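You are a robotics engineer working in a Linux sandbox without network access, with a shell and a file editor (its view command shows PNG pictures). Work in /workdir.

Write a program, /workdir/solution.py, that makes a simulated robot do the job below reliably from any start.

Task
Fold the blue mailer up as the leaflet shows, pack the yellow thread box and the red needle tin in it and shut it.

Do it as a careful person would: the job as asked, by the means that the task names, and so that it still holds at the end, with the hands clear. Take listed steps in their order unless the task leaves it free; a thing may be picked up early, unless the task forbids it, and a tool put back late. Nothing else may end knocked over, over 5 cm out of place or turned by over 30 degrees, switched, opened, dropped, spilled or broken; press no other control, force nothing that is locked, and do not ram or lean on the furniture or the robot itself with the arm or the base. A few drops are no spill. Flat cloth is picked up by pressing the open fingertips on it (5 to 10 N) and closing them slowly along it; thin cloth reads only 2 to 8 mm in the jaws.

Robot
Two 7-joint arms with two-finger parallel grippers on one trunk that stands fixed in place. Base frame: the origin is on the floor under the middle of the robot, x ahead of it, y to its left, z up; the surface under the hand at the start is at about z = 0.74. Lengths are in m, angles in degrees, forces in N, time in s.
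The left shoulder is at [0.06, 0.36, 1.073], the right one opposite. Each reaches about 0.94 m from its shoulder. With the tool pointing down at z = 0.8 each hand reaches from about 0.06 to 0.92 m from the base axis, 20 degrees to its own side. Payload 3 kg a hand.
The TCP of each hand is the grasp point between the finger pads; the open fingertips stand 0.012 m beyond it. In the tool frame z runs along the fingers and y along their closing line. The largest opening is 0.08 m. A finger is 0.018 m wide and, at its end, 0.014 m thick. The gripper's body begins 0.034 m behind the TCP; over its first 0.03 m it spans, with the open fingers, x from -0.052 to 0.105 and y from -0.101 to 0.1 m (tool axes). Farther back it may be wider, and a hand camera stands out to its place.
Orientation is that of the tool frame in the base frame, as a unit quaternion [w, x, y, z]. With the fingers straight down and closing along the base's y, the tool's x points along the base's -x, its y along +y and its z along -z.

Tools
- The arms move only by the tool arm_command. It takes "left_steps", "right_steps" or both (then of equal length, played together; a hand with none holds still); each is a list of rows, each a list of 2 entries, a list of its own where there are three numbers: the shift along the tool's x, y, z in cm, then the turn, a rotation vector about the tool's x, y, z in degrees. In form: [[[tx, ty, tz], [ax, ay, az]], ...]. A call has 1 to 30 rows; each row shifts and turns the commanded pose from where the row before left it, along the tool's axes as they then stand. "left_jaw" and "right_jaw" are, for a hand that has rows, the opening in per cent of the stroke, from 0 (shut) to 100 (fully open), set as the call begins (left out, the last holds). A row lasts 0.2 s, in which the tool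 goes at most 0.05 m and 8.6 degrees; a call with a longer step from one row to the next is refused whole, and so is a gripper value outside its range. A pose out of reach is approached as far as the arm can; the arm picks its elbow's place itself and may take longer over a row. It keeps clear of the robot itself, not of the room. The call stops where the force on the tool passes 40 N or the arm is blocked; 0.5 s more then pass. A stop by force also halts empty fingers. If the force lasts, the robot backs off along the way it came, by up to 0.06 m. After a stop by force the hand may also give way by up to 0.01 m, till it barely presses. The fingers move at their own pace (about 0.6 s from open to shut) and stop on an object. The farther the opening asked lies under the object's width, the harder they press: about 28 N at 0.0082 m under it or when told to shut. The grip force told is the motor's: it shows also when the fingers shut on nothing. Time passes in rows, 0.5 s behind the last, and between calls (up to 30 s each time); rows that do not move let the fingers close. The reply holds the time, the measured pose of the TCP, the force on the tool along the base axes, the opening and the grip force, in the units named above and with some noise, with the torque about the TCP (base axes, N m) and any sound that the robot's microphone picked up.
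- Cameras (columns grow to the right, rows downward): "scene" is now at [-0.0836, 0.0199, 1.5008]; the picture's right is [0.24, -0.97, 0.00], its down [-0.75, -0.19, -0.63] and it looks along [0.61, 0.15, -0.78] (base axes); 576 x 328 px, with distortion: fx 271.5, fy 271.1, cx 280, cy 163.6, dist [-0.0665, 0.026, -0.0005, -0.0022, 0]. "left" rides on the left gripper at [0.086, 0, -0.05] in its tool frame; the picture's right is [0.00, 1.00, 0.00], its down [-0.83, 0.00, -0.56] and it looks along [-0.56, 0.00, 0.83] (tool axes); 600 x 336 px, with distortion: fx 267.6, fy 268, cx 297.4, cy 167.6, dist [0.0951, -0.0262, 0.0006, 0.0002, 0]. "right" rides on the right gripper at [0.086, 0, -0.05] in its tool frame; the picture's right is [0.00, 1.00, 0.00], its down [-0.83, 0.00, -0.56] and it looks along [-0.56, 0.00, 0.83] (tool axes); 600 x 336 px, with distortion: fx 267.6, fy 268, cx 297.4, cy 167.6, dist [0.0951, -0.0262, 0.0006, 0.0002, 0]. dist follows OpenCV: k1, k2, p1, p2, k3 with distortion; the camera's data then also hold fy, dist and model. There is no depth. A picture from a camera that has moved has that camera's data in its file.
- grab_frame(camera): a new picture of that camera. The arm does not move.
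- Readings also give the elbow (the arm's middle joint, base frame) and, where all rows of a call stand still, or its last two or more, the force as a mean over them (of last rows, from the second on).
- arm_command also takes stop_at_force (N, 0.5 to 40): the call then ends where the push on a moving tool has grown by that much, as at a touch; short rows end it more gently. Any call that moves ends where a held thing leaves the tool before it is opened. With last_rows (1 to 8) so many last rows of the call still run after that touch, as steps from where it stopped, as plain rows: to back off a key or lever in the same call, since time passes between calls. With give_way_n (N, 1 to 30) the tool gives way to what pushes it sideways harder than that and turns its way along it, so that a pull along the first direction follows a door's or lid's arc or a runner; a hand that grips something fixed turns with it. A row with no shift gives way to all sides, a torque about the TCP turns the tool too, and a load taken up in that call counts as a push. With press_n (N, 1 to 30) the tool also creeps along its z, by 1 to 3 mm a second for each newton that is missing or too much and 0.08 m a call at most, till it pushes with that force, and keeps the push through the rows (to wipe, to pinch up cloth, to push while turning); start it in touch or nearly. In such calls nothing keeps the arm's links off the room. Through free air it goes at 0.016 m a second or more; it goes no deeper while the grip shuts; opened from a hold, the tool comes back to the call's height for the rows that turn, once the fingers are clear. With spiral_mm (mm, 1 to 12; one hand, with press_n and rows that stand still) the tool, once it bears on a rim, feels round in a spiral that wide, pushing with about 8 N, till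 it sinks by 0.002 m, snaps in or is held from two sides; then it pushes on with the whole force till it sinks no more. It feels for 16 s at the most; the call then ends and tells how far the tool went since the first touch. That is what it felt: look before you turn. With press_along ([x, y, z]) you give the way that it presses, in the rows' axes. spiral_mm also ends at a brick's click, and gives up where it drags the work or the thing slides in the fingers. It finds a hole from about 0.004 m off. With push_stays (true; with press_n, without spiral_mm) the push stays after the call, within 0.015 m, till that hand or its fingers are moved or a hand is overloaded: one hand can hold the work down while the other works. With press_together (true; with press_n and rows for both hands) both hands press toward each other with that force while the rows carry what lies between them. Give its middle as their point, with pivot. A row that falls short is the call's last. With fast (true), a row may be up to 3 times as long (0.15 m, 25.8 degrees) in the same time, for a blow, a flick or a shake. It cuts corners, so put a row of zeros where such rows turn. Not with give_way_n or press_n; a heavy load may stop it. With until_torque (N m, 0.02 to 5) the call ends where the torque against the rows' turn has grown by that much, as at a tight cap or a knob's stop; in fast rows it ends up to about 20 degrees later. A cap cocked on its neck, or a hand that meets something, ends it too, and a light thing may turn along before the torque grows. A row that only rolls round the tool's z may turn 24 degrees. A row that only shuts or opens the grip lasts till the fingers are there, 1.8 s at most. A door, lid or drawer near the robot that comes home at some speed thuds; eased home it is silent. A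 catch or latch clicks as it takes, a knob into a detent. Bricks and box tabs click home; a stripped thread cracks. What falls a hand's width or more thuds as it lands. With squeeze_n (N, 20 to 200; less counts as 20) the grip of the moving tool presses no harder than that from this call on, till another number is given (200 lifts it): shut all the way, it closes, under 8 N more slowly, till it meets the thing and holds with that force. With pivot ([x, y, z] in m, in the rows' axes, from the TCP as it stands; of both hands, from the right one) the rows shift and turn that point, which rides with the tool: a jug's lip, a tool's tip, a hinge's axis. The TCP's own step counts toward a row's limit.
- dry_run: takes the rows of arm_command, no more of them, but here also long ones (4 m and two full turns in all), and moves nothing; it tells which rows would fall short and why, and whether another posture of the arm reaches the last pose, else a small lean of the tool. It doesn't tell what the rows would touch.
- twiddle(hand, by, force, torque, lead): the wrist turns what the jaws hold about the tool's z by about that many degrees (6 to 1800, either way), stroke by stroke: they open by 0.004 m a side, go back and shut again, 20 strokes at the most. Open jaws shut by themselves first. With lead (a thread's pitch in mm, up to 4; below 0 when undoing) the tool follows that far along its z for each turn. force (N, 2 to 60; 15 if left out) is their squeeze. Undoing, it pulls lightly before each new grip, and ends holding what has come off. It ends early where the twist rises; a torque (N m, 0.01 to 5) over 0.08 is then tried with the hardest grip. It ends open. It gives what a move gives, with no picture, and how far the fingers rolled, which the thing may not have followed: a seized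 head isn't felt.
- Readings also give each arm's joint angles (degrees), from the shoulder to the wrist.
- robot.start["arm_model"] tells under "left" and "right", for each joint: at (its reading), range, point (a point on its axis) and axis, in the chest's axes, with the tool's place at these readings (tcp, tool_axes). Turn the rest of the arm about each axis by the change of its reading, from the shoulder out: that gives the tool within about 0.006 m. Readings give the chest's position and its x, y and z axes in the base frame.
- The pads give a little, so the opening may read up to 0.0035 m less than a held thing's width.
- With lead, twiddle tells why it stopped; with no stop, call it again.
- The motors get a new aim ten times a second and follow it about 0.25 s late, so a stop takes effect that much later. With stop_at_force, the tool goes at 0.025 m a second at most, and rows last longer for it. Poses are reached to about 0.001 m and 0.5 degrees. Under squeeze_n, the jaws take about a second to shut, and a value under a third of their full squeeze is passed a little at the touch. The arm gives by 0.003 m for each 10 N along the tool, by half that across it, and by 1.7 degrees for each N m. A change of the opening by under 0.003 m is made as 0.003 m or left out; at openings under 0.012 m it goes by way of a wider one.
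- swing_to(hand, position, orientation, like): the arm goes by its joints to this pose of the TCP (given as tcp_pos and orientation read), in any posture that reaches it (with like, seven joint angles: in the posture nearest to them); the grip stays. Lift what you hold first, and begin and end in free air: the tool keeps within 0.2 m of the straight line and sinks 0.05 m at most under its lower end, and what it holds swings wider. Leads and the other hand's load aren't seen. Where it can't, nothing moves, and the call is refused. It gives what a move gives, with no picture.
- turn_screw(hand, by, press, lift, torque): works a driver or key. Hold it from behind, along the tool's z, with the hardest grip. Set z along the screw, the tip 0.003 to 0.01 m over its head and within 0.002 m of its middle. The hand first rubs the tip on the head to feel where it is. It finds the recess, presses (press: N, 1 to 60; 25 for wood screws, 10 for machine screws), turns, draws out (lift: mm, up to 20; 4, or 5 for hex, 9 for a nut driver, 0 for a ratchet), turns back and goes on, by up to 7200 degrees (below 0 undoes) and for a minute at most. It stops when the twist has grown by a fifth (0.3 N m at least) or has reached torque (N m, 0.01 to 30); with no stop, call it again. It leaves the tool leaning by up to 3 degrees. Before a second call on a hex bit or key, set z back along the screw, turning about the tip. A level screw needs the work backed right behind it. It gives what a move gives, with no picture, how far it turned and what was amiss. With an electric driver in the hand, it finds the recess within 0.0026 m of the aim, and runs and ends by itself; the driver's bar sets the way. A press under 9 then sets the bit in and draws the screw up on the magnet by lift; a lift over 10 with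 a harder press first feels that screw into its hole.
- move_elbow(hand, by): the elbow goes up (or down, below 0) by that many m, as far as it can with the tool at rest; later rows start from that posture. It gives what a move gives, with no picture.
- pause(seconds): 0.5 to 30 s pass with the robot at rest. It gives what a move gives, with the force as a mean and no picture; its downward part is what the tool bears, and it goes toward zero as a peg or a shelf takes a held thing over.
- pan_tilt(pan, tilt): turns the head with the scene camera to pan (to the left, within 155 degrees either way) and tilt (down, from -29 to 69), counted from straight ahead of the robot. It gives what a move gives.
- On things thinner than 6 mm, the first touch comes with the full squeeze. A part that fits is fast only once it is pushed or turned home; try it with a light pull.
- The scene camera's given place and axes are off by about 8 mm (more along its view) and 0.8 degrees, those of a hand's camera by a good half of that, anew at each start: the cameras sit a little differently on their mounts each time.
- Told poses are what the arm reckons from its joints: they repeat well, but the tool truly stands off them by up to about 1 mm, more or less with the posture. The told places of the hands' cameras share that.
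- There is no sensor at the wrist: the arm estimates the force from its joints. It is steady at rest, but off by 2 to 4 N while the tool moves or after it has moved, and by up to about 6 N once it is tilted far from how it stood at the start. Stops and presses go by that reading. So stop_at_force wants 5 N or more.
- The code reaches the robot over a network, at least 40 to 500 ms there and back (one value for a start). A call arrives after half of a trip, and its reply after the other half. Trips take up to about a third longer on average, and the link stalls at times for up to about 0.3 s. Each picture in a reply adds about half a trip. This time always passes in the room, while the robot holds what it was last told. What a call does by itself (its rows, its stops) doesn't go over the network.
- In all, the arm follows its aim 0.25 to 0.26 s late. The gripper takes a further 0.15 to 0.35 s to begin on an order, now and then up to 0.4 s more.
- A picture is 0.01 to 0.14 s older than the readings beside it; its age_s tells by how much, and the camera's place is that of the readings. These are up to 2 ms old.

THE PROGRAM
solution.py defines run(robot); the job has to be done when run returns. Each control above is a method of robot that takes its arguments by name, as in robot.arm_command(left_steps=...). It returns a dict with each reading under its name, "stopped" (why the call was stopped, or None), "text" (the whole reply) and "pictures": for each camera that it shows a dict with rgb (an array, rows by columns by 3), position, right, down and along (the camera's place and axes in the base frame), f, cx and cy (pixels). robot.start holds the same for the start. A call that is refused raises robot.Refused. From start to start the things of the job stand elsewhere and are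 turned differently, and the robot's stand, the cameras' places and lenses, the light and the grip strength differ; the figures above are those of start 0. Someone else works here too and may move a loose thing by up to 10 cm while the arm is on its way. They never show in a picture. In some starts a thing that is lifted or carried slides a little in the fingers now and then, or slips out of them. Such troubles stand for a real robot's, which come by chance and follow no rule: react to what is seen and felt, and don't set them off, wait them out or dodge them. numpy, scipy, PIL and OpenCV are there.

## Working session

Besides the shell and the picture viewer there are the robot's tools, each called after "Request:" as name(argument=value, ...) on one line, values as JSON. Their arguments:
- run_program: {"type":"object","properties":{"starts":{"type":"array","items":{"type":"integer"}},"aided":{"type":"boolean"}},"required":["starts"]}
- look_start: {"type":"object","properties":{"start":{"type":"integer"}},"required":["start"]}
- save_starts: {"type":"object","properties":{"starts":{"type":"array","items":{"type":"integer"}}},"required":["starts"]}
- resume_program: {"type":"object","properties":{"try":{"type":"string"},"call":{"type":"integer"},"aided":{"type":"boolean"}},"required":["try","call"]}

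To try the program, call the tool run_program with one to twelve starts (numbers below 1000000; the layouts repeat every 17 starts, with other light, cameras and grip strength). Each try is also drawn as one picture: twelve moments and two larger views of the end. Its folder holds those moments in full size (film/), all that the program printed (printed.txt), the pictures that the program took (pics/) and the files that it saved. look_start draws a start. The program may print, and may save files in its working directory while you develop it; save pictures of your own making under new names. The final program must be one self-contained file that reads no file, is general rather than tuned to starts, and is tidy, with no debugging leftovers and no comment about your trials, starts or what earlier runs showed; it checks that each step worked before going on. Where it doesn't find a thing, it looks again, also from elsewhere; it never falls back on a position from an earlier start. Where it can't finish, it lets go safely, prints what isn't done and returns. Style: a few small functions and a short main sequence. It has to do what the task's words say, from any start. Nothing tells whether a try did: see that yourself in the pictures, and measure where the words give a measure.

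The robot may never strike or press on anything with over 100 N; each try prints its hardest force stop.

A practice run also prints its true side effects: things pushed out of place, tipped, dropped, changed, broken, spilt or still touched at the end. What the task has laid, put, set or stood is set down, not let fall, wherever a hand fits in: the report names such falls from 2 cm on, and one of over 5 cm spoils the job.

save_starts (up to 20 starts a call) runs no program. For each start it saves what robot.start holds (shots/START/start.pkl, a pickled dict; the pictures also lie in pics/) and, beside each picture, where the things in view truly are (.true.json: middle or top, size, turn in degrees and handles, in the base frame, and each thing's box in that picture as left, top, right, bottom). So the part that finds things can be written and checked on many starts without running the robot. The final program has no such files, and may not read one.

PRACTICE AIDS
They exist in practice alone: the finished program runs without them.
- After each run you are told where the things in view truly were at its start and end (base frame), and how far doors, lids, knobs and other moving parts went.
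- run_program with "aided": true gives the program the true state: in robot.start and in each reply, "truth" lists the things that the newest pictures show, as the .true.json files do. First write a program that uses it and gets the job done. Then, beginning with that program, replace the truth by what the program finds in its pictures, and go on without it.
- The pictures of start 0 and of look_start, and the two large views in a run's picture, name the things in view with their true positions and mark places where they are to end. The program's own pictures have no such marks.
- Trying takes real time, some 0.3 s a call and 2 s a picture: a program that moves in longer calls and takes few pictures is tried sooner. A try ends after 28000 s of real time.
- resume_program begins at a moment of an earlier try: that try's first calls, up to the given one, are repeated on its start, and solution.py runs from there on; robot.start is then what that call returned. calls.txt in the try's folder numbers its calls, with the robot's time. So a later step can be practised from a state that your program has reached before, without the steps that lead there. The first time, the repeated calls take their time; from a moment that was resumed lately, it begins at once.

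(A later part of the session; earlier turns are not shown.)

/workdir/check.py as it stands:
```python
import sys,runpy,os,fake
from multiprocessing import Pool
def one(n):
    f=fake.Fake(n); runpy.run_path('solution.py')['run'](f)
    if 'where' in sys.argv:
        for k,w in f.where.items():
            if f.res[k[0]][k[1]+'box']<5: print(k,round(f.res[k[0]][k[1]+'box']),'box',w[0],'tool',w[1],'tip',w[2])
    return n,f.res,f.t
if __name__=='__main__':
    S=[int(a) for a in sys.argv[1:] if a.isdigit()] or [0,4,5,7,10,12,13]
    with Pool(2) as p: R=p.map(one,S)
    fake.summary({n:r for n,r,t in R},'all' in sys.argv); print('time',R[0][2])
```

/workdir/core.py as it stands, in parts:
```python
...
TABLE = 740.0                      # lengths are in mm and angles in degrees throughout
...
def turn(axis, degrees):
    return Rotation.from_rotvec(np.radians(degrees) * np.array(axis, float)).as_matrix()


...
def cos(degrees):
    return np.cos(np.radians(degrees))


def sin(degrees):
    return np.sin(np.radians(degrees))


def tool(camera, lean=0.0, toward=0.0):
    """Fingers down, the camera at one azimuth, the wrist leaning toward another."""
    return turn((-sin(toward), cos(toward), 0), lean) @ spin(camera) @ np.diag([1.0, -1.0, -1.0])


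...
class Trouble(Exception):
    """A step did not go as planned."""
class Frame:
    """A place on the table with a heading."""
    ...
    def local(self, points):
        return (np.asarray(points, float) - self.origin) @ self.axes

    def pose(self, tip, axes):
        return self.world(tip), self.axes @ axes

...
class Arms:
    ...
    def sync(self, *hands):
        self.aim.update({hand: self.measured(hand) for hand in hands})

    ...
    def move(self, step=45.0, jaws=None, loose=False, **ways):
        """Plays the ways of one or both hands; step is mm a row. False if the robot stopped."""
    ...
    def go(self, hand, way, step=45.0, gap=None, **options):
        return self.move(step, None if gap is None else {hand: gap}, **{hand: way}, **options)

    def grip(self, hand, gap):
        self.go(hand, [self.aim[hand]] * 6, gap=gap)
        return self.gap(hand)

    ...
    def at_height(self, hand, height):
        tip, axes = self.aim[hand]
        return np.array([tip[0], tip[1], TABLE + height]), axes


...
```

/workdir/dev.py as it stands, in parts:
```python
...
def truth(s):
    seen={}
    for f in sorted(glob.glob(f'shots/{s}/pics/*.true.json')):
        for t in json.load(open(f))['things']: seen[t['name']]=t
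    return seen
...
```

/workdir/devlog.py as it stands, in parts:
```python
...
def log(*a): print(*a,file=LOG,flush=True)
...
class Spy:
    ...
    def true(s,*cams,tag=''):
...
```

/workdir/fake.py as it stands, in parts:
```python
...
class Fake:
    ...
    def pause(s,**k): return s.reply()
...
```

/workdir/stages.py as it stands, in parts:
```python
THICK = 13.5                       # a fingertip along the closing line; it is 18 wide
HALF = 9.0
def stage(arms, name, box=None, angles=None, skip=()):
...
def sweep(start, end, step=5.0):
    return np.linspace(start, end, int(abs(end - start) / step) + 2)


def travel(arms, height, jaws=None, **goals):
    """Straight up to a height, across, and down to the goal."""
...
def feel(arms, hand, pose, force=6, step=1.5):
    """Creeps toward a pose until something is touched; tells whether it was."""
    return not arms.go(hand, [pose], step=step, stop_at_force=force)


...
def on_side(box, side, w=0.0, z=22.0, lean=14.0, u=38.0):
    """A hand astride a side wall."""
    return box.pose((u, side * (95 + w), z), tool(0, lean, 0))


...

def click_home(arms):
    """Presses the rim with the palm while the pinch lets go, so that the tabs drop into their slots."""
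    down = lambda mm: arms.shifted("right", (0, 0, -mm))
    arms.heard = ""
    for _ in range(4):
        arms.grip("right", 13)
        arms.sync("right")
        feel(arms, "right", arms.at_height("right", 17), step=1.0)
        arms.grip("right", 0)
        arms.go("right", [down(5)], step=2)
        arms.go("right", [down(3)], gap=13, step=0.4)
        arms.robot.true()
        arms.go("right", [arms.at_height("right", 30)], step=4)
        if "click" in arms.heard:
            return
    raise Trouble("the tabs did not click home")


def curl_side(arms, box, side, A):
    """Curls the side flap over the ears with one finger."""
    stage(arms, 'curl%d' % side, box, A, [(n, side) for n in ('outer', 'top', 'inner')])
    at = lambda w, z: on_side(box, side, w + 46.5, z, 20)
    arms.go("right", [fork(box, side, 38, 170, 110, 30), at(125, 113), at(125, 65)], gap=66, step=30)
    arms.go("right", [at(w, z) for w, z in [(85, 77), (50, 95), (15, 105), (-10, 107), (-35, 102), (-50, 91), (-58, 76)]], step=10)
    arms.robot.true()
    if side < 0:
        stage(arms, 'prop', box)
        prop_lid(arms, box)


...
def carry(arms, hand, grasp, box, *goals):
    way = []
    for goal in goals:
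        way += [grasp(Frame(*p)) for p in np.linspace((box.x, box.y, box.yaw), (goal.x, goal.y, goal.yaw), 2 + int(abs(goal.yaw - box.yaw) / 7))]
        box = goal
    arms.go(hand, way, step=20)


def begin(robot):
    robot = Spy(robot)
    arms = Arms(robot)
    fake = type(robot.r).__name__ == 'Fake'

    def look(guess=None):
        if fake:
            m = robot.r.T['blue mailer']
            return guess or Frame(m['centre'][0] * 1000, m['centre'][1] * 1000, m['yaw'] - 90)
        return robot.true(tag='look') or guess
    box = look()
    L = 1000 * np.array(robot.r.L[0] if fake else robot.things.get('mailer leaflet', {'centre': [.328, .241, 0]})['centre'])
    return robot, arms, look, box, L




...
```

Request:
resume_program(try="045_start8", call=110, aided=true)

```text
start 8: the program ran to its end; ended at 247 s after 18 calls; force stops 0; side effects: none; picture: runs/052_start8/film.png
truly, at the start (base frame, m): blue mailer middle [0.589, -0.159, 0.741], turned 85.0 degrees; yellow thread box middle [0.545, 0.286, 0.754], turned 113.0 degrees; blue mailer inside top [0.585, -0.159, 0.743], turned 85.0 degrees; red needle tin middle [0.626, 0.325, 0.753], turned 120.0 degrees; mailer leaflet middle [0.328, 0.241, 0.873], turned 93.0 degrees; blue mailer front wall middle [0.681, -0.166, 0.741], turned to 0.0 degrees (shut 90.0, open 0.0); blue mailer back wall middle [0.496, -0.152, 0.741], turned to -0.0 degrees (shut 90.0, open 0.0); blue mailer left outer wall middle [0.578, -0.289, 0.741], turned to 0.0 degrees (shut 90.0, open 0.0); blue mailer left front ear middle [0.67, -0.288, 0.741], turned to -0.0 degrees (shut 90.0, open 0.0); blue mailer right outer wall middle [0.599, -0.029, 0.741], turned to 0.0 degrees (shut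 90.0, open 0.0); blue mailer left wall top middle [0.576, -0.323, 0.741], turned to 0.0 degrees (shut 90.0, open 0.0); blue mailer left back ear middle [0.488, -0.274, 0.741], turned to 0.0 degrees (shut 90.0, open 0.0); posting tray middle [0.586, 0.305, 0.746], turned 116.0 degrees; blue mailer right front ear middle [0.69, -0.044, 0.741], turned to -0.0 degrees (shut 90.0, open 0.0); blue mailer right back ear middle [0.507, -0.03, 0.741], turned to 0.0 degrees (shut 90.0, open 0.0); blue mailer right wall top middle [0.602, 0.005, 0.741], turned to 0.0 degrees (shut 90.0, open 0.0)
truly, at the end (base frame, m): blue mailer middle [0.521, -0.151, 0.741], turned 89.0 degrees; yellow thread box middle [0.545, 0.286, 0.754], turned 113.0 degrees; blue mailer inside top [0.517, -0.151, 0.743], turned 89.0 degrees; red needle tin middle [0.626, 0.325, 0.753], turned 120.0 degrees; blue mailer left front ear middle [0.555, -0.247, 0.773], turned to 89.6 degrees (shut 90.0, open 0.0); blue mailer left inner wall middle [0.519, -0.243, 0.776], turned to 109.0 degrees (shut 90.0, open 0.0); blue mailer left outer wall middle [0.519, -0.25, 0.773], turned to 89.8 degrees (shut 90.0, open 0.0); blue mailer left wall top middle [0.519, -0.247, 0.806], turned to 69.6 degrees (shut 90.0, open 0.0); blue mailer left back ear middle [0.482, -0.246, 0.775], turned to 89.6 degrees (shut 90.0, open 0.0); blue mailer front wall middle [0.585, -0.153, 0.773], turned to 86.5 degrees (shut 90.0, open 0.0); blue mailer back wall middle [0.456, -0.15, 0.773], turned to 83.2 degrees (shut 90.0, open 0.0); blue mailer left lid wing middle [0.444, -0.26, 0.865], turned to 0.2 degrees (shut 90.0, open 0.0); blue mailer lid middle [0.446, -0.15, 0.864], turned to 0.6 degrees (shut 90.0, open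 0.0); blue mailer right front ear middle [0.591, -0.031, 0.771], turned to -7.6 degrees (shut 90.0, open 0.0); blue mailer tuck flap middle [0.436, -0.15, 0.951], turned to 0.1 degrees (shut 90.0, open 0.0); blue mailer right outer wall middle [0.524, -0.021, 0.742], turned to 0.2 degrees (shut 90.0, open 0.0)
truly, parts that move: blue mailer front wall turns from 90 (shut) to 0 (open) degrees: 0 at the start, 0 to 87 on the way, 86.5 at the end; blue mailer back wall turns from 90 (shut) to 0 (open) degrees: -0 at the start, -0 to 83.4 on the way, 83.2 at the end; blue mailer left outer wall turns from 90 (shut) to 0 (open) degrees: 0 at the start, 0 to 90.4 on the way, 89.8 at the end; blue mailer left front ear turns from 90 (shut) to 0 (open) degrees: -0 at the start, -0 to 90 on the way, 89.6 at the end; blue mailer right outer wall turns from 90 (shut) to 0 (open) degrees: 0 at the start, 0 to 0.5 on the way, 0.2 at the end; blue mailer left wall top turns from 90 (shut) to 0 (open) degrees: 0 at the start, 0 to 75.2 on the way, 69.6 at the end; blue mailer left back ear turns from 90 (shut) to 0 (open) degrees: 0 at the start, 0 to 90 on the way, 89.6 at the end; blue mailer right front ear turns from 90 (shut) to 0 (open) degrees: -0 at the start, -7.6 to -0 on the way, -7.6 at the end
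```

```bash
cd /workdir && cat $(ls -d runs/* | tail -1)/log.txt
```

```text
  1 TRUE look [ 520. -152.    1.] dyaw -1 tilt 0 F=87 B=83 fe-=90 fe+=-8 be-=90 O-=90 T-=71 I-=109
== click
  2  232s R 42.3,-95.2,28.1 f1,1,1 g13.3 
  3  233s R 38.4,-95.2,36.3 f3,1,-1 g13.3 
  4 TRUE  [0. 0. 1.] dyaw 0 tilt 0 F=87.0 B=83.3 fe-=89.6 fe+=-7.6 be-=89.6 O-=89.8 T-=69.5 I-=109.2
  5  235s R 38.5,-95.2,36.3 f2,1,1 g9.2 
  6 TRUE  [-1. -0.  2.] dyaw 0 tilt 0 F=86.5 B=83.1 fe-=89.6 fe+=-7.6 be-=89.6 O-=90.0 T-=68.2 I-=111.8
  7  236s R 38.8,-95.1,36.3 f1,0,4 g9.2 
  8 TRUE  [0. 0. 2.] dyaw 0 tilt 0 F=86.5 B=83.1 fe-=89.6 fe+=-7.6 be-=89.7 O-=90.1 T-=68.2 I-=111.8
  9  238s R 39.4,-95.6,35.9 f-1,-2,6 g9.6 
 10 TRUE  [0. 0. 2.] dyaw 0 tilt 0 F=86.5 B=83.2 fe-=90.0 fe+=-7.6 be-=90.0 O-=90.4 T-=71.9 I-=108.2
 11  239s R 39.6,-95.1,36.0 f-0,-1,6 g10.5 
 12 TRUE  [1. 1. 2.] dyaw 0 tilt 0 F=86.5 B=83.3 fe-=90.0 fe+=-7.6 be-=90.0 O-=90.4 T-=75.2 I-=105.0
 13  242s R 38.6,-94.8,28.3 f1,2,0 g14.9 
 14 TRUE  [1. 1. 1.] dyaw 0 tilt 0 F=86.5 B=83.4 fe-=89.6 fe+=-7.6 be-=89.6 O-=89.8 T-=69.5 I-=109.2
 15  245s R 42.2,-94.9,25.4 f0,-0,22 g14.9 
 16 TRUE  [2. 1. 4.] dyaw 0 tilt 2 F=86.5 B=83.2 fe-=89.6 fe+=-7.6 be-=89.6 O-=89.9 T-=69.8 I-=108.8
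 17  246s R 38.6,-95.0,31.1 f1,2,-1 g14.9 
 18 TRUE  [1. 1. 1.] dyaw 0 tilt 0 F=86.5 B=83.2 fe-=89.6 fe+=-7.6 be-=89.6 O-=89.8 T-=69.6 I-=109.0
```

```bash
cd /workdir && python3 - <<'EOF'
s=open('stages.py').read()
a=s.index("def click_home("); b=s.index("def curl_side(")
s=s[:a]+'''def click_home(arms, box, side):
    """Pinches the rolled wall and presses its rim with the palm till the tabs click into their slots."""
    def at(z, tilt=0.0):
        return box.pose((15, side * (95 + 9 * sin(tilt)), z), turn((1, 0, 0), side * tilt) @ tool(0))
    arms.heard = ""
    for _ in range(3):
        arms.grip("right", 13)
        arms.sync("right")
        arms.go("right", [at(27)], step=5)
        feel(arms, "right", at(15), step=1.0)
        rim = arms.aim["right"][0][2] - TABLE
        arms.grip("right", 0); arms.robot.true()
        arms.go("right", [at(rim - 3, 4)], step=2); arms.robot.true()
        arms.go("right", [at(rim - 3, 8)], step=2); arms.robot.true()
        arms.go("right", [at(rim - 4, 8), at(rim - 7)], gap=15, step=1); arms.robot.true()
        arms.go("right", [at(30)], step=4)
        if "click" in arms.heard:
            return
    raise Trouble("the tabs did not click home")


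'''+s[b:]
s=s.replace("    click_home(arms)\n","")
open('stages.py','w').write(s)
EOF
cat > exp.py <<'EOF'


def experiment(robot):
    robot, arms, look, box, L = begin(robot)
    box = Frame(525, -152, -1)
    C = Frame(L[0] + 290, L[1] - 390, -180)
    carry(arms, 'right', lambda b: on_side(b, -1, z=29), box, Frame(L[0] + 240, L[1] - 400, 0), C)
    robot.digits = 1
    stage(arms, 'click', C)
    click_home(arms, C, -1)
EOF
cat core.py devlog.py stages.py exp.py > solution.py
```

```text
(no output)
```

Request:
resume_program(try="045_start8", call=110, aided=true)

```text
start 8: the program ran to its end; ended at 253 s after 15 calls; force stops 0; side effects: none; picture: runs/053_start8/film.png
truly, at the start (base frame, m): blue mailer middle [0.589, -0.159, 0.741], turned 85.0 degrees; yellow thread box middle [0.545, 0.286, 0.754], turned 113.0 degrees; blue mailer inside top [0.585, -0.159, 0.743], turned 85.0 degrees; red needle tin middle [0.626, 0.325, 0.753], turned 120.0 degrees; mailer leaflet middle [0.328, 0.241, 0.873], turned 93.0 degrees; blue mailer front wall middle [0.681, -0.166, 0.741], turned to 0.0 degrees (shut 90.0, open 0.0); blue mailer back wall middle [0.496, -0.152, 0.741], turned to -0.0 degrees (shut 90.0, open 0.0); blue mailer left outer wall middle [0.578, -0.289, 0.741], turned to 0.0 degrees (shut 90.0, open 0.0); blue mailer left front ear middle [0.67, -0.288, 0.741], turned to -0.0 degrees (shut 90.0, open 0.0); blue mailer right outer wall middle [0.599, -0.029, 0.741], turned to 0.0 degrees (shut 90.0, open 0.0); blue mailer left wall top middle [0.576, -0.323, 0.741], turned to 0.0 degrees (shut 90.0, open 0.0); blue mailer left back ear middle [0.488, -0.274, 0.741], turned to 0.0 degrees (shut 90.0, open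 0.0); posting tray middle [0.586, 0.305, 0.746], turned 116.0 degrees; blue mailer right front ear middle [0.69, -0.044, 0.741], turned to -0.0 degrees (shut 90.0, open 0.0); blue mailer right back ear middle [0.507, -0.03, 0.741], turned to 0.0 degrees (shut 90.0, open 0.0); blue mailer right wall top middle [0.602, 0.005, 0.741], turned to 0.0 degrees (shut 90.0, open 0.0)
truly, at the end (base frame, m): blue mailer middle [0.623, -0.148, 0.742], turned -90.0 degrees; yellow thread box middle [0.545, 0.286, 0.754], turned 113.0 degrees; blue mailer inside top [0.627, -0.148, 0.743], turned -90.0 degrees; red needle tin middle [0.626, 0.325, 0.753], turned 120.0 degrees; blue mailer left front ear middle [0.587, -0.053, 0.773], turned to 89.5 degrees (shut 90.0, open 0.0); blue mailer left inner wall middle [0.623, -0.057, 0.774], turned to 96.5 degrees (shut 90.0, open 0.0); blue mailer left outer wall middle [0.623, -0.05, 0.773], turned to 89.6 degrees (shut 90.0, open 0.0); blue mailer left wall top middle [0.623, -0.053, 0.805], turned to 82.8 degrees (shut 90.0, open 0.0); blue mailer left back ear middle [0.658, -0.053, 0.773], turned to 89.5 degrees (shut 90.0, open 0.0); blue mailer front wall middle [0.561, -0.149, 0.773], turned to 87.8 degrees (shut 90.0, open 0.0); blue mailer left lid wing middle [0.689, -0.037, 0.865], turned to 0.2 degrees (shut 90.0, open 0.0); blue mailer back wall middle [0.686, -0.148, 0.773], turned to 87.6 degrees (shut 90.0, open 0.0); blue mailer lid middle [0.69, -0.148, 0.864], turned to 0.5 degrees (shut 90.0, open 0.0); blue mailer tuck flap middle [0.692, -0.148, 0.952], turned to 0.1 degrees (shut 90.0, open 0.0); blue mailer right front ear middle [0.558, -0.271, 0.772], turned to -7.6 degrees (shut 90.0, open 0.0); blue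 mailer right outer wall middle [0.624, -0.278, 0.741], turned to -0.0 degrees (shut 90.0, open 0.0)
truly, parts that move: blue mailer front wall turns from 90 (shut) to 0 (open) degrees: 0 at the start, 0 to 87.8 on the way, 87.8 at the end; blue mailer back wall turns from 90 (shut) to 0 (open) degrees: -0 at the start, -0 to 87.6 on the way, 87.6 at the end; blue mailer left outer wall turns from 90 (shut) to 0 (open) degrees: 0 at the start, 0 to 90.4 on the way, 89.6 at the end; blue mailer left front ear turns from 90 (shut) to 0 (open) degrees: -0 at the start, -0 to 90 on the way, 89.5 at the end; blue mailer right outer wall turns from 90 (shut) to 0 (open) degrees: 0 at the start, 0 to 0.5 on the way, -0 at the end; blue mailer left wall top turns from 90 (shut) to 0 (open) degrees: 0 at the start, 0 to 82.8 on the way, 82.8 at the end; blue mailer left back ear turns from 90 (shut) to 0 (open) degrees: 0 at the start, 0 to 90 on the way, 89.5 at the end; blue mailer right front ear turns from 90 (shut) to 0 (open) degrees: -0 at the start, -7.6 to -0 on the way, -7.6 at the end
```

```bash
cd /workdir && cat $(ls -d runs/* | tail -1)/log.txt
```

```text
  1 TRUE look [ 520. -152.    1.] dyaw -1 tilt 0 F=87 B=83 fe-=90 fe+=-8 be-=90 O-=90 T-=71 I-=109
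  2  236s R 566.8,-59.6,28.5 f-2,-1,4 g9.3 
  3  237s R 580.0,-54.4,28.5 f0,-0,4 g9.3 
== click
  4  239s R 38.2,-95.5,27.7 f-0,-1,-0 g13.3 
  5  240s R 15.4,-94.5,26.1 f2,-2,-2 g13.3 
  6  243s R 13.9,-95.1,21.6 f-1,-2,-1 g13.3 STOP row 10 (right hand): changed by as much as was asked
  7  245s R 13.9,-95.2,21.6 f-1,-2,-1 g9.3 
  8 TRUE  [-6.  0.  2.] dyaw 0 tilt 0 F=86.9 B=83.6 fe-=89.5 fe+=-7.6 be-=89.5 O-=89.7 T-=78.3 I-=102.0
  9  246s R 15.1,-94.7,21.4 f-0,-2,6 g9.6 heard=click, click 
 10 TRUE  [-5.  1.  1.] dyaw 0 tilt 0 F=86.9 B=83.9 fe-=90.0 fe+=-7.6 be-=90.0 O-=90.4 T-=80.3 I-=100.1
 11  248s R 15.3,-95.1,21.3 f-1,-4,3 g10.6 
 12 TRUE  [-5.  1.  1.] dyaw 0 tilt 0 F=87.0 B=84.1 fe-=90.0 fe+=-7.6 be-=90.0 O-=90.4 T-=81.8 I-=98.6
 13  252s R 14.7,-94.0,21.2 f1,-0,13 g15.4 
 14 TRUE  [-5.  0.  7.] dyaw 0 tilt 3 F=87.8 B=87.6 fe-=89.5 fe+=-7.6 be-=89.5 O-=89.6 T-=82.7 I-=96.6
 15  253s R 15.9,-94.4,29.7 f-1,0,-1 g15.4 
```

```bash
cd /workdir
python3 - <<'EOF'
s=open('stages.py').read()
s=s.replace('''        arms.go("right", [at(rim - 3, 4)], step=2); arms.robot.true()
        arms.go("right", [at(rim - 3, 8)], step=2); arms.robot.true()
        arms.go("right", [at(rim - 4, 8), at(rim - 7)], gap=15, step=1); arms.robot.true()
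        arms.go("right", [at(30)], step=4)
''','''        arms.go("right", [at(rim - 3, 4), at(rim - 3, 8)], step=2); arms.robot.true()
        arms.go("right", [at(rim - 4, 8)] * 3 + [at(rim + 2, 6), at(rim + 2), at(rim - 8)], gap=15, step=2); arms.robot.true()
        arms.go("right", [at(30)], step=4)
''')
a=s.index("def begin(")
s=s[:a]+'''def hold_side(arms, hand, box, side):
    travel(arms, 130, {hand: 40}, **{hand: on_side(box, side, z=80)})
    arms.go(hand, [on_side(box, side, z=36)], step=15)
    return arms.grip(hand, 0)


def leave_side(arms, hand, box, side):
    arms.grip(hand, 40)
    arms.sync(hand)
    arms.go(hand, [arms.at_height(hand, 90), on_side(box, side, 130, 140)])


def put_in(arms, item, height, width, box, side):
    """The left hand takes a thing across its width and lays it in the box."""
    stage(arms, 'pick%d' % side, box, {**FOLDED})
    top = height - 10
    grasp = item.pose((0, 0, top), tool(0))
    travel(arms, 150, {"left": width + 20}, left=(grasp[0] + (0, 0, 30), grasp[1]))
    arms.go("left", [grasp], step=10)
    arms.go("left", [grasp] * 8, gap=0, squeeze_n=20)
    log('held', arms.gap("left"))
    stage(arms, 'place%d' % side, box, {**FOLDED})
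    place = lambda z: box.pose((-2, side * 38, z), tool(0, 5, 0))
    travel(arms, 150, left=place(90))
    arms.go("left", [place(24)], step=12)
    arms.robot.true()
    arms.go("left", [place(24)] * 5, gap=width + 10, squeeze_n=200)
    arms.go("left", [place(130)])
    arms.robot.true('left')
    for k in ('yellow thread box', 'red needle tin'):
        if k in getattr(arms.robot, 'things', {}) and type(arms.robot.r).__name__ != 'Fake':
            t = arms.robot.things[k]; log(k, box.local(1000 * np.array(t['centre'])), t['yaw'] - box.yaw, t.get('tilt'))


FOLDED = {'front': 90, 'back': 90, **{(n, s): 90 for s in (1, -1) for n in ('front ear', 'back ear', 'outer', 'top', 'inner')}}
WING_LEAN = 62


def fold_wing(arms, hand, box, side, A):
    stage(arms, 'wing%d' % side, box, A, [('wing', side)])
    def at(a, out=0.0):
        r = np.interp(a, (60, 135), (40, 34))
        finger = -61.5 + r * sin(a) - 1.5 * cos(a) + np.interp(a, (75, 105), (-THICK / 2, THICK / 2))
        v = 87 + r * cos(a) + 1.5 * sin(a) + HALF * cos(WING_LEAN) + out
        return box.pose((finger + (80 + THICK) / 2, side * v, 112), tool(270 if hand == 'right' else 270, WING_LEAN, side * 90))
    travel(arms, 140, {hand: 80}, **{hand: at(-20, 50)})
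    arms.go(hand, [at(-20)], step=30)
    arms.go(hand, [at(a) for a in sweep(-20, 45, 8)], step=9); arms.robot.true()
    arms.go(hand, [at(a) for a in sweep(45, 135, 8)] + [at(135)] * 12, step=9); arms.robot.true()
    arms.go(hand, [at(100), at(95, 90)], step=20); arms.robot.true()
    A['wing', side] = 76


def on_lid(s, lid, off=0.0):
    """(u, z) of the point s along the lid from its hinge, off outside its middle plane."""
    return np.array([-61.5 + s * sin(lid) - off * cos(lid), 64.6 + s * cos(lid) + off * sin(lid)])


def swing_lid(arms, box, A):
    """Takes the lid by its tuck and swings it most of the way down."""
    def at(lid, s=155.0):
        u, z = on_lid(s, lid)
        return box.pose((u, 0, z), tool(90, lid, 0))
    stage(arms, 'swing', box, A, ['lid', 'tuck', ('wing', 1), ('wing', -1)])
    travel(arms, 290, {"right": 50}, right=at(0, 200))
    arms.go("right", [at(0)], step=20)
    log('tuck', arms.grip("right", 0))
    for a, b in ((0, 24), (24, 48), (48, 72)):
        arms.go("right", [at(x, 153.5) for x in sweep(a, b, 4)], step=12); arms.robot.true()
    arms.robot.pause(seconds=8)
    arms.grip("right", 60); arms.robot.true()
    arms.go("right", [at(66, 160), at(60, 215)], step=20); arms.robot.true()


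def astride(box, lid, tuck, reach=30.0):
    """The pose and opening that put one fingertip on the lid and one on the tuck, beside their crease."""
    ridge = on_lid(119.4, lid)
    back, front = on_lid(119.4 - reach, lid, 1.5), ridge + on_lid(reach, lid + tuck, 1.5) - on_lid(0, 0)
    u, z = (back + front) / 2
    return box.pose((u, 0, z), tool(90, lid + tuck / 2 - 90, 0)), np.linalg.norm(front - back)


def tuck_in(arms, box, A):
    stage(arms, 'flatten', box, A, ['lid', 'tuck', ('wing', 1), ('wing', -1)])
    def by_front_finger(lid):
        u, z = on_lid(149.4 + THICK, lid, 1.5)
        return box.pose((u - THICK - 30, 0, z), tool(90))
    travel(arms, 260, {"right": 60}, right=by_front_finger(25))
    arms.go("right", [by_front_finger(a) for a in sweep(25, 70, 4)], step=12); arms.robot.true()
    arms.go("right", [by_front_finger(a) for a in sweep(70, 90, 4)], step=6); arms.robot.true()
    stage(arms, 'bend', box, A, ['lid', 'tuck', ('wing', 1), ('wing', -1)])
    for lid, tuck in ((89, 15), (88, 30), (87, 45), (85, 60), (82, 75), (77, 90), (68, 102), (58, 112), (66, 112), (72, 110)):
        pose, gap = astride(box, lid, tuck)
        arms.go("right", [pose] * 2, step=4, gap=gap); arms.robot.true()
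    arms.go("right", [arms.aim["right"]] * 3, gap=60); arms.robot.true()


'''+s[a:]
open('stages.py','w').write(s)
EOF
cat > exp.py <<'EOF'


def experiment(robot):
    robot, arms, look, box, L = begin(robot)
    fake = type(robot.r).__name__ == 'Fake'
    away = ((L[0] + 250, L[1] - 130, 1050), tool(120))
    if fake:
        box = Frame(L[0] + 290, L[1] - 390, 180)
        arms.move(left=[away], right=[box.pose((60, 180, 250), tool(0))])
    box.yaw = box.yaw % 360; box = Frame(box.x, box.y, box.yaw)
    A = dict(FOLDED)
    stage(arms, 'toP', box, A)
    log('gap', hold_side(arms, 'right', box, 1))
    P = Frame(L[0] + 215, L[1] - 250, 180)
    stage(arms, 'carry', box)
    arms.go('left', [((L[0] + 250, L[1] + 60, 1000), tool(180))])
    carry(arms, 'right', lambda b: on_side(b, 1, z=36), box, P)
    leave_side(arms, 'right', P, 1)
    arms.go('right', [on_side(P, 1, 220, 160)])
    box = look(P)
    for name, side in (('yellow thread box', 1), ('red needle tin', -1)):
        if not fake: robot.true('left')
        t = (robot.r.T if fake else robot.things).get(name, {'centre': [(L[0] + 240) / 1000, (L[1] + 60) / 1000, .753], 'yaw': 0, 'size': [.1, .05, .02]})
        log(t)
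        c = 1000 * np.array(t['centre']); size = 1000 * np.array(t['size'])
        yaw = t['yaw'] + (0 if size[0] > size[1] else 90)
        put_in(arms, Frame(c[0], c[1], (yaw - 50) % 180 + 50), c[2] - TABLE + size[2] / 2, min(size[:2]), box, side)
        arms.go('left', [((L[0] + 300, L[1] + 60, 1000), tool(180))])
    box = look(box)
    stage(arms, 'holdL', box, A)
    log('gap', hold_side(arms, 'left', box, -1))
    fold_wing(arms, 'right', box, 1, A)
    stage(arms, 'swap', box, A)
    leave_side(arms, 'left', box, -1)
    log('gap', hold_side(arms, 'right', box, 1))
    fold_wing(arms, 'left', box, -1, A)
    stage(arms, 'leave', box, A)
    leave_side(arms, 'right', box, 1)
    box = look(box)
    swing_lid(arms, box, A)
    box = look(box)
    tuck_in(arms, box, A)
EOF
cat core.py devlog.py stages.py exp.py > solution.py; OMP_NUM_THREADS=1 python3 check.py 8 where;  OMP_NUM_THREADS=1 python3 check.py 0 4 5 7 10 12 13; python3 -c "
import dev
T=dev.truth(8); print(T['yellow thread box'],T['red needle tin'])"
```

```text
('place1', 'L') -4 box [-61. -52. 240.] tool [-47.  12. -68.] tip [-20. -40. 158.]
('place-1', 'L') -2 box [-61. -82. 217.] tool [-47. -12. -53.] tip [ -20. -105.  149.]
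start         
toP           
carry         
pick1         
place1         Lbox=-4(s8)
pick-1        
place-1        Lleaf=30(s8) Lbox=-2(s8)
holdL          Lleaf=-12(s8)
wing1         
swap           Lleaf=-12(s8)
wing-1        
leave         
swing          Rleaf=-8(s8)
flatten        Rleaf=5(s8)
bend           Rleaf=-45(s8)
time 156.8000000000001
start         
toP           
carry          Rleaf=23(s7)
pick1          Lleaf=25(s10)
place1         Lbox=-5(s7)
pick-1         Lleaf=33(s12)
place-1        Lleaf=34(s5) Lbox=-0(s0)
holdL          Lleaf=-10(s5)
wing1         
swap           Lleaf=-10(s5) Rleaf=26(s4)
wing-1         Lleaf=7(s10)
leave          Rleaf=26(s4)
swing          Rlim=6(s7) Rleaf=-8(s7)
flatten        Rlim=4(s7) Rleaf=4(s7)
bend           Rlim=5(s4) Rleaf=-48(s13)
time 161.60000000000008
{'name': 'yellow thread box', 'centre': [0.545, 0.286, 0.754], 'size': [0.1, 0.046, 0.02], 'yaw': 113.0, 'tilt': 0, 'foot_top_z': [0.744, 0.764], 'box': [177, 166, 208, 187]} {'name': 'red needle tin', 'centre': [0.626, 0.325, 0.753], 'size': [0.09, 0.052, 0.018], 'yaw': 120.0, 'tilt': 0, 'foot_top_z': [0.744, 0.762], 'box': [172, 150, 200, 169]}
```

```bash
cd /workdir && ls
```

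```text
check.py
core.py
dev.py
devlog.py
exp.py
exp_back.py
exp_side.py
fake.py
joints.txt
lib.py
lib0.py
lib1.py
log.txt
main_explore.py
model.py
pics
runs
scan1.py
scan2.py
sheet.py
shots
solution.py
stages.py
stages_old.py
stages_v2.py
stages_v3.py
start0
tools_show.py
trace.py
```

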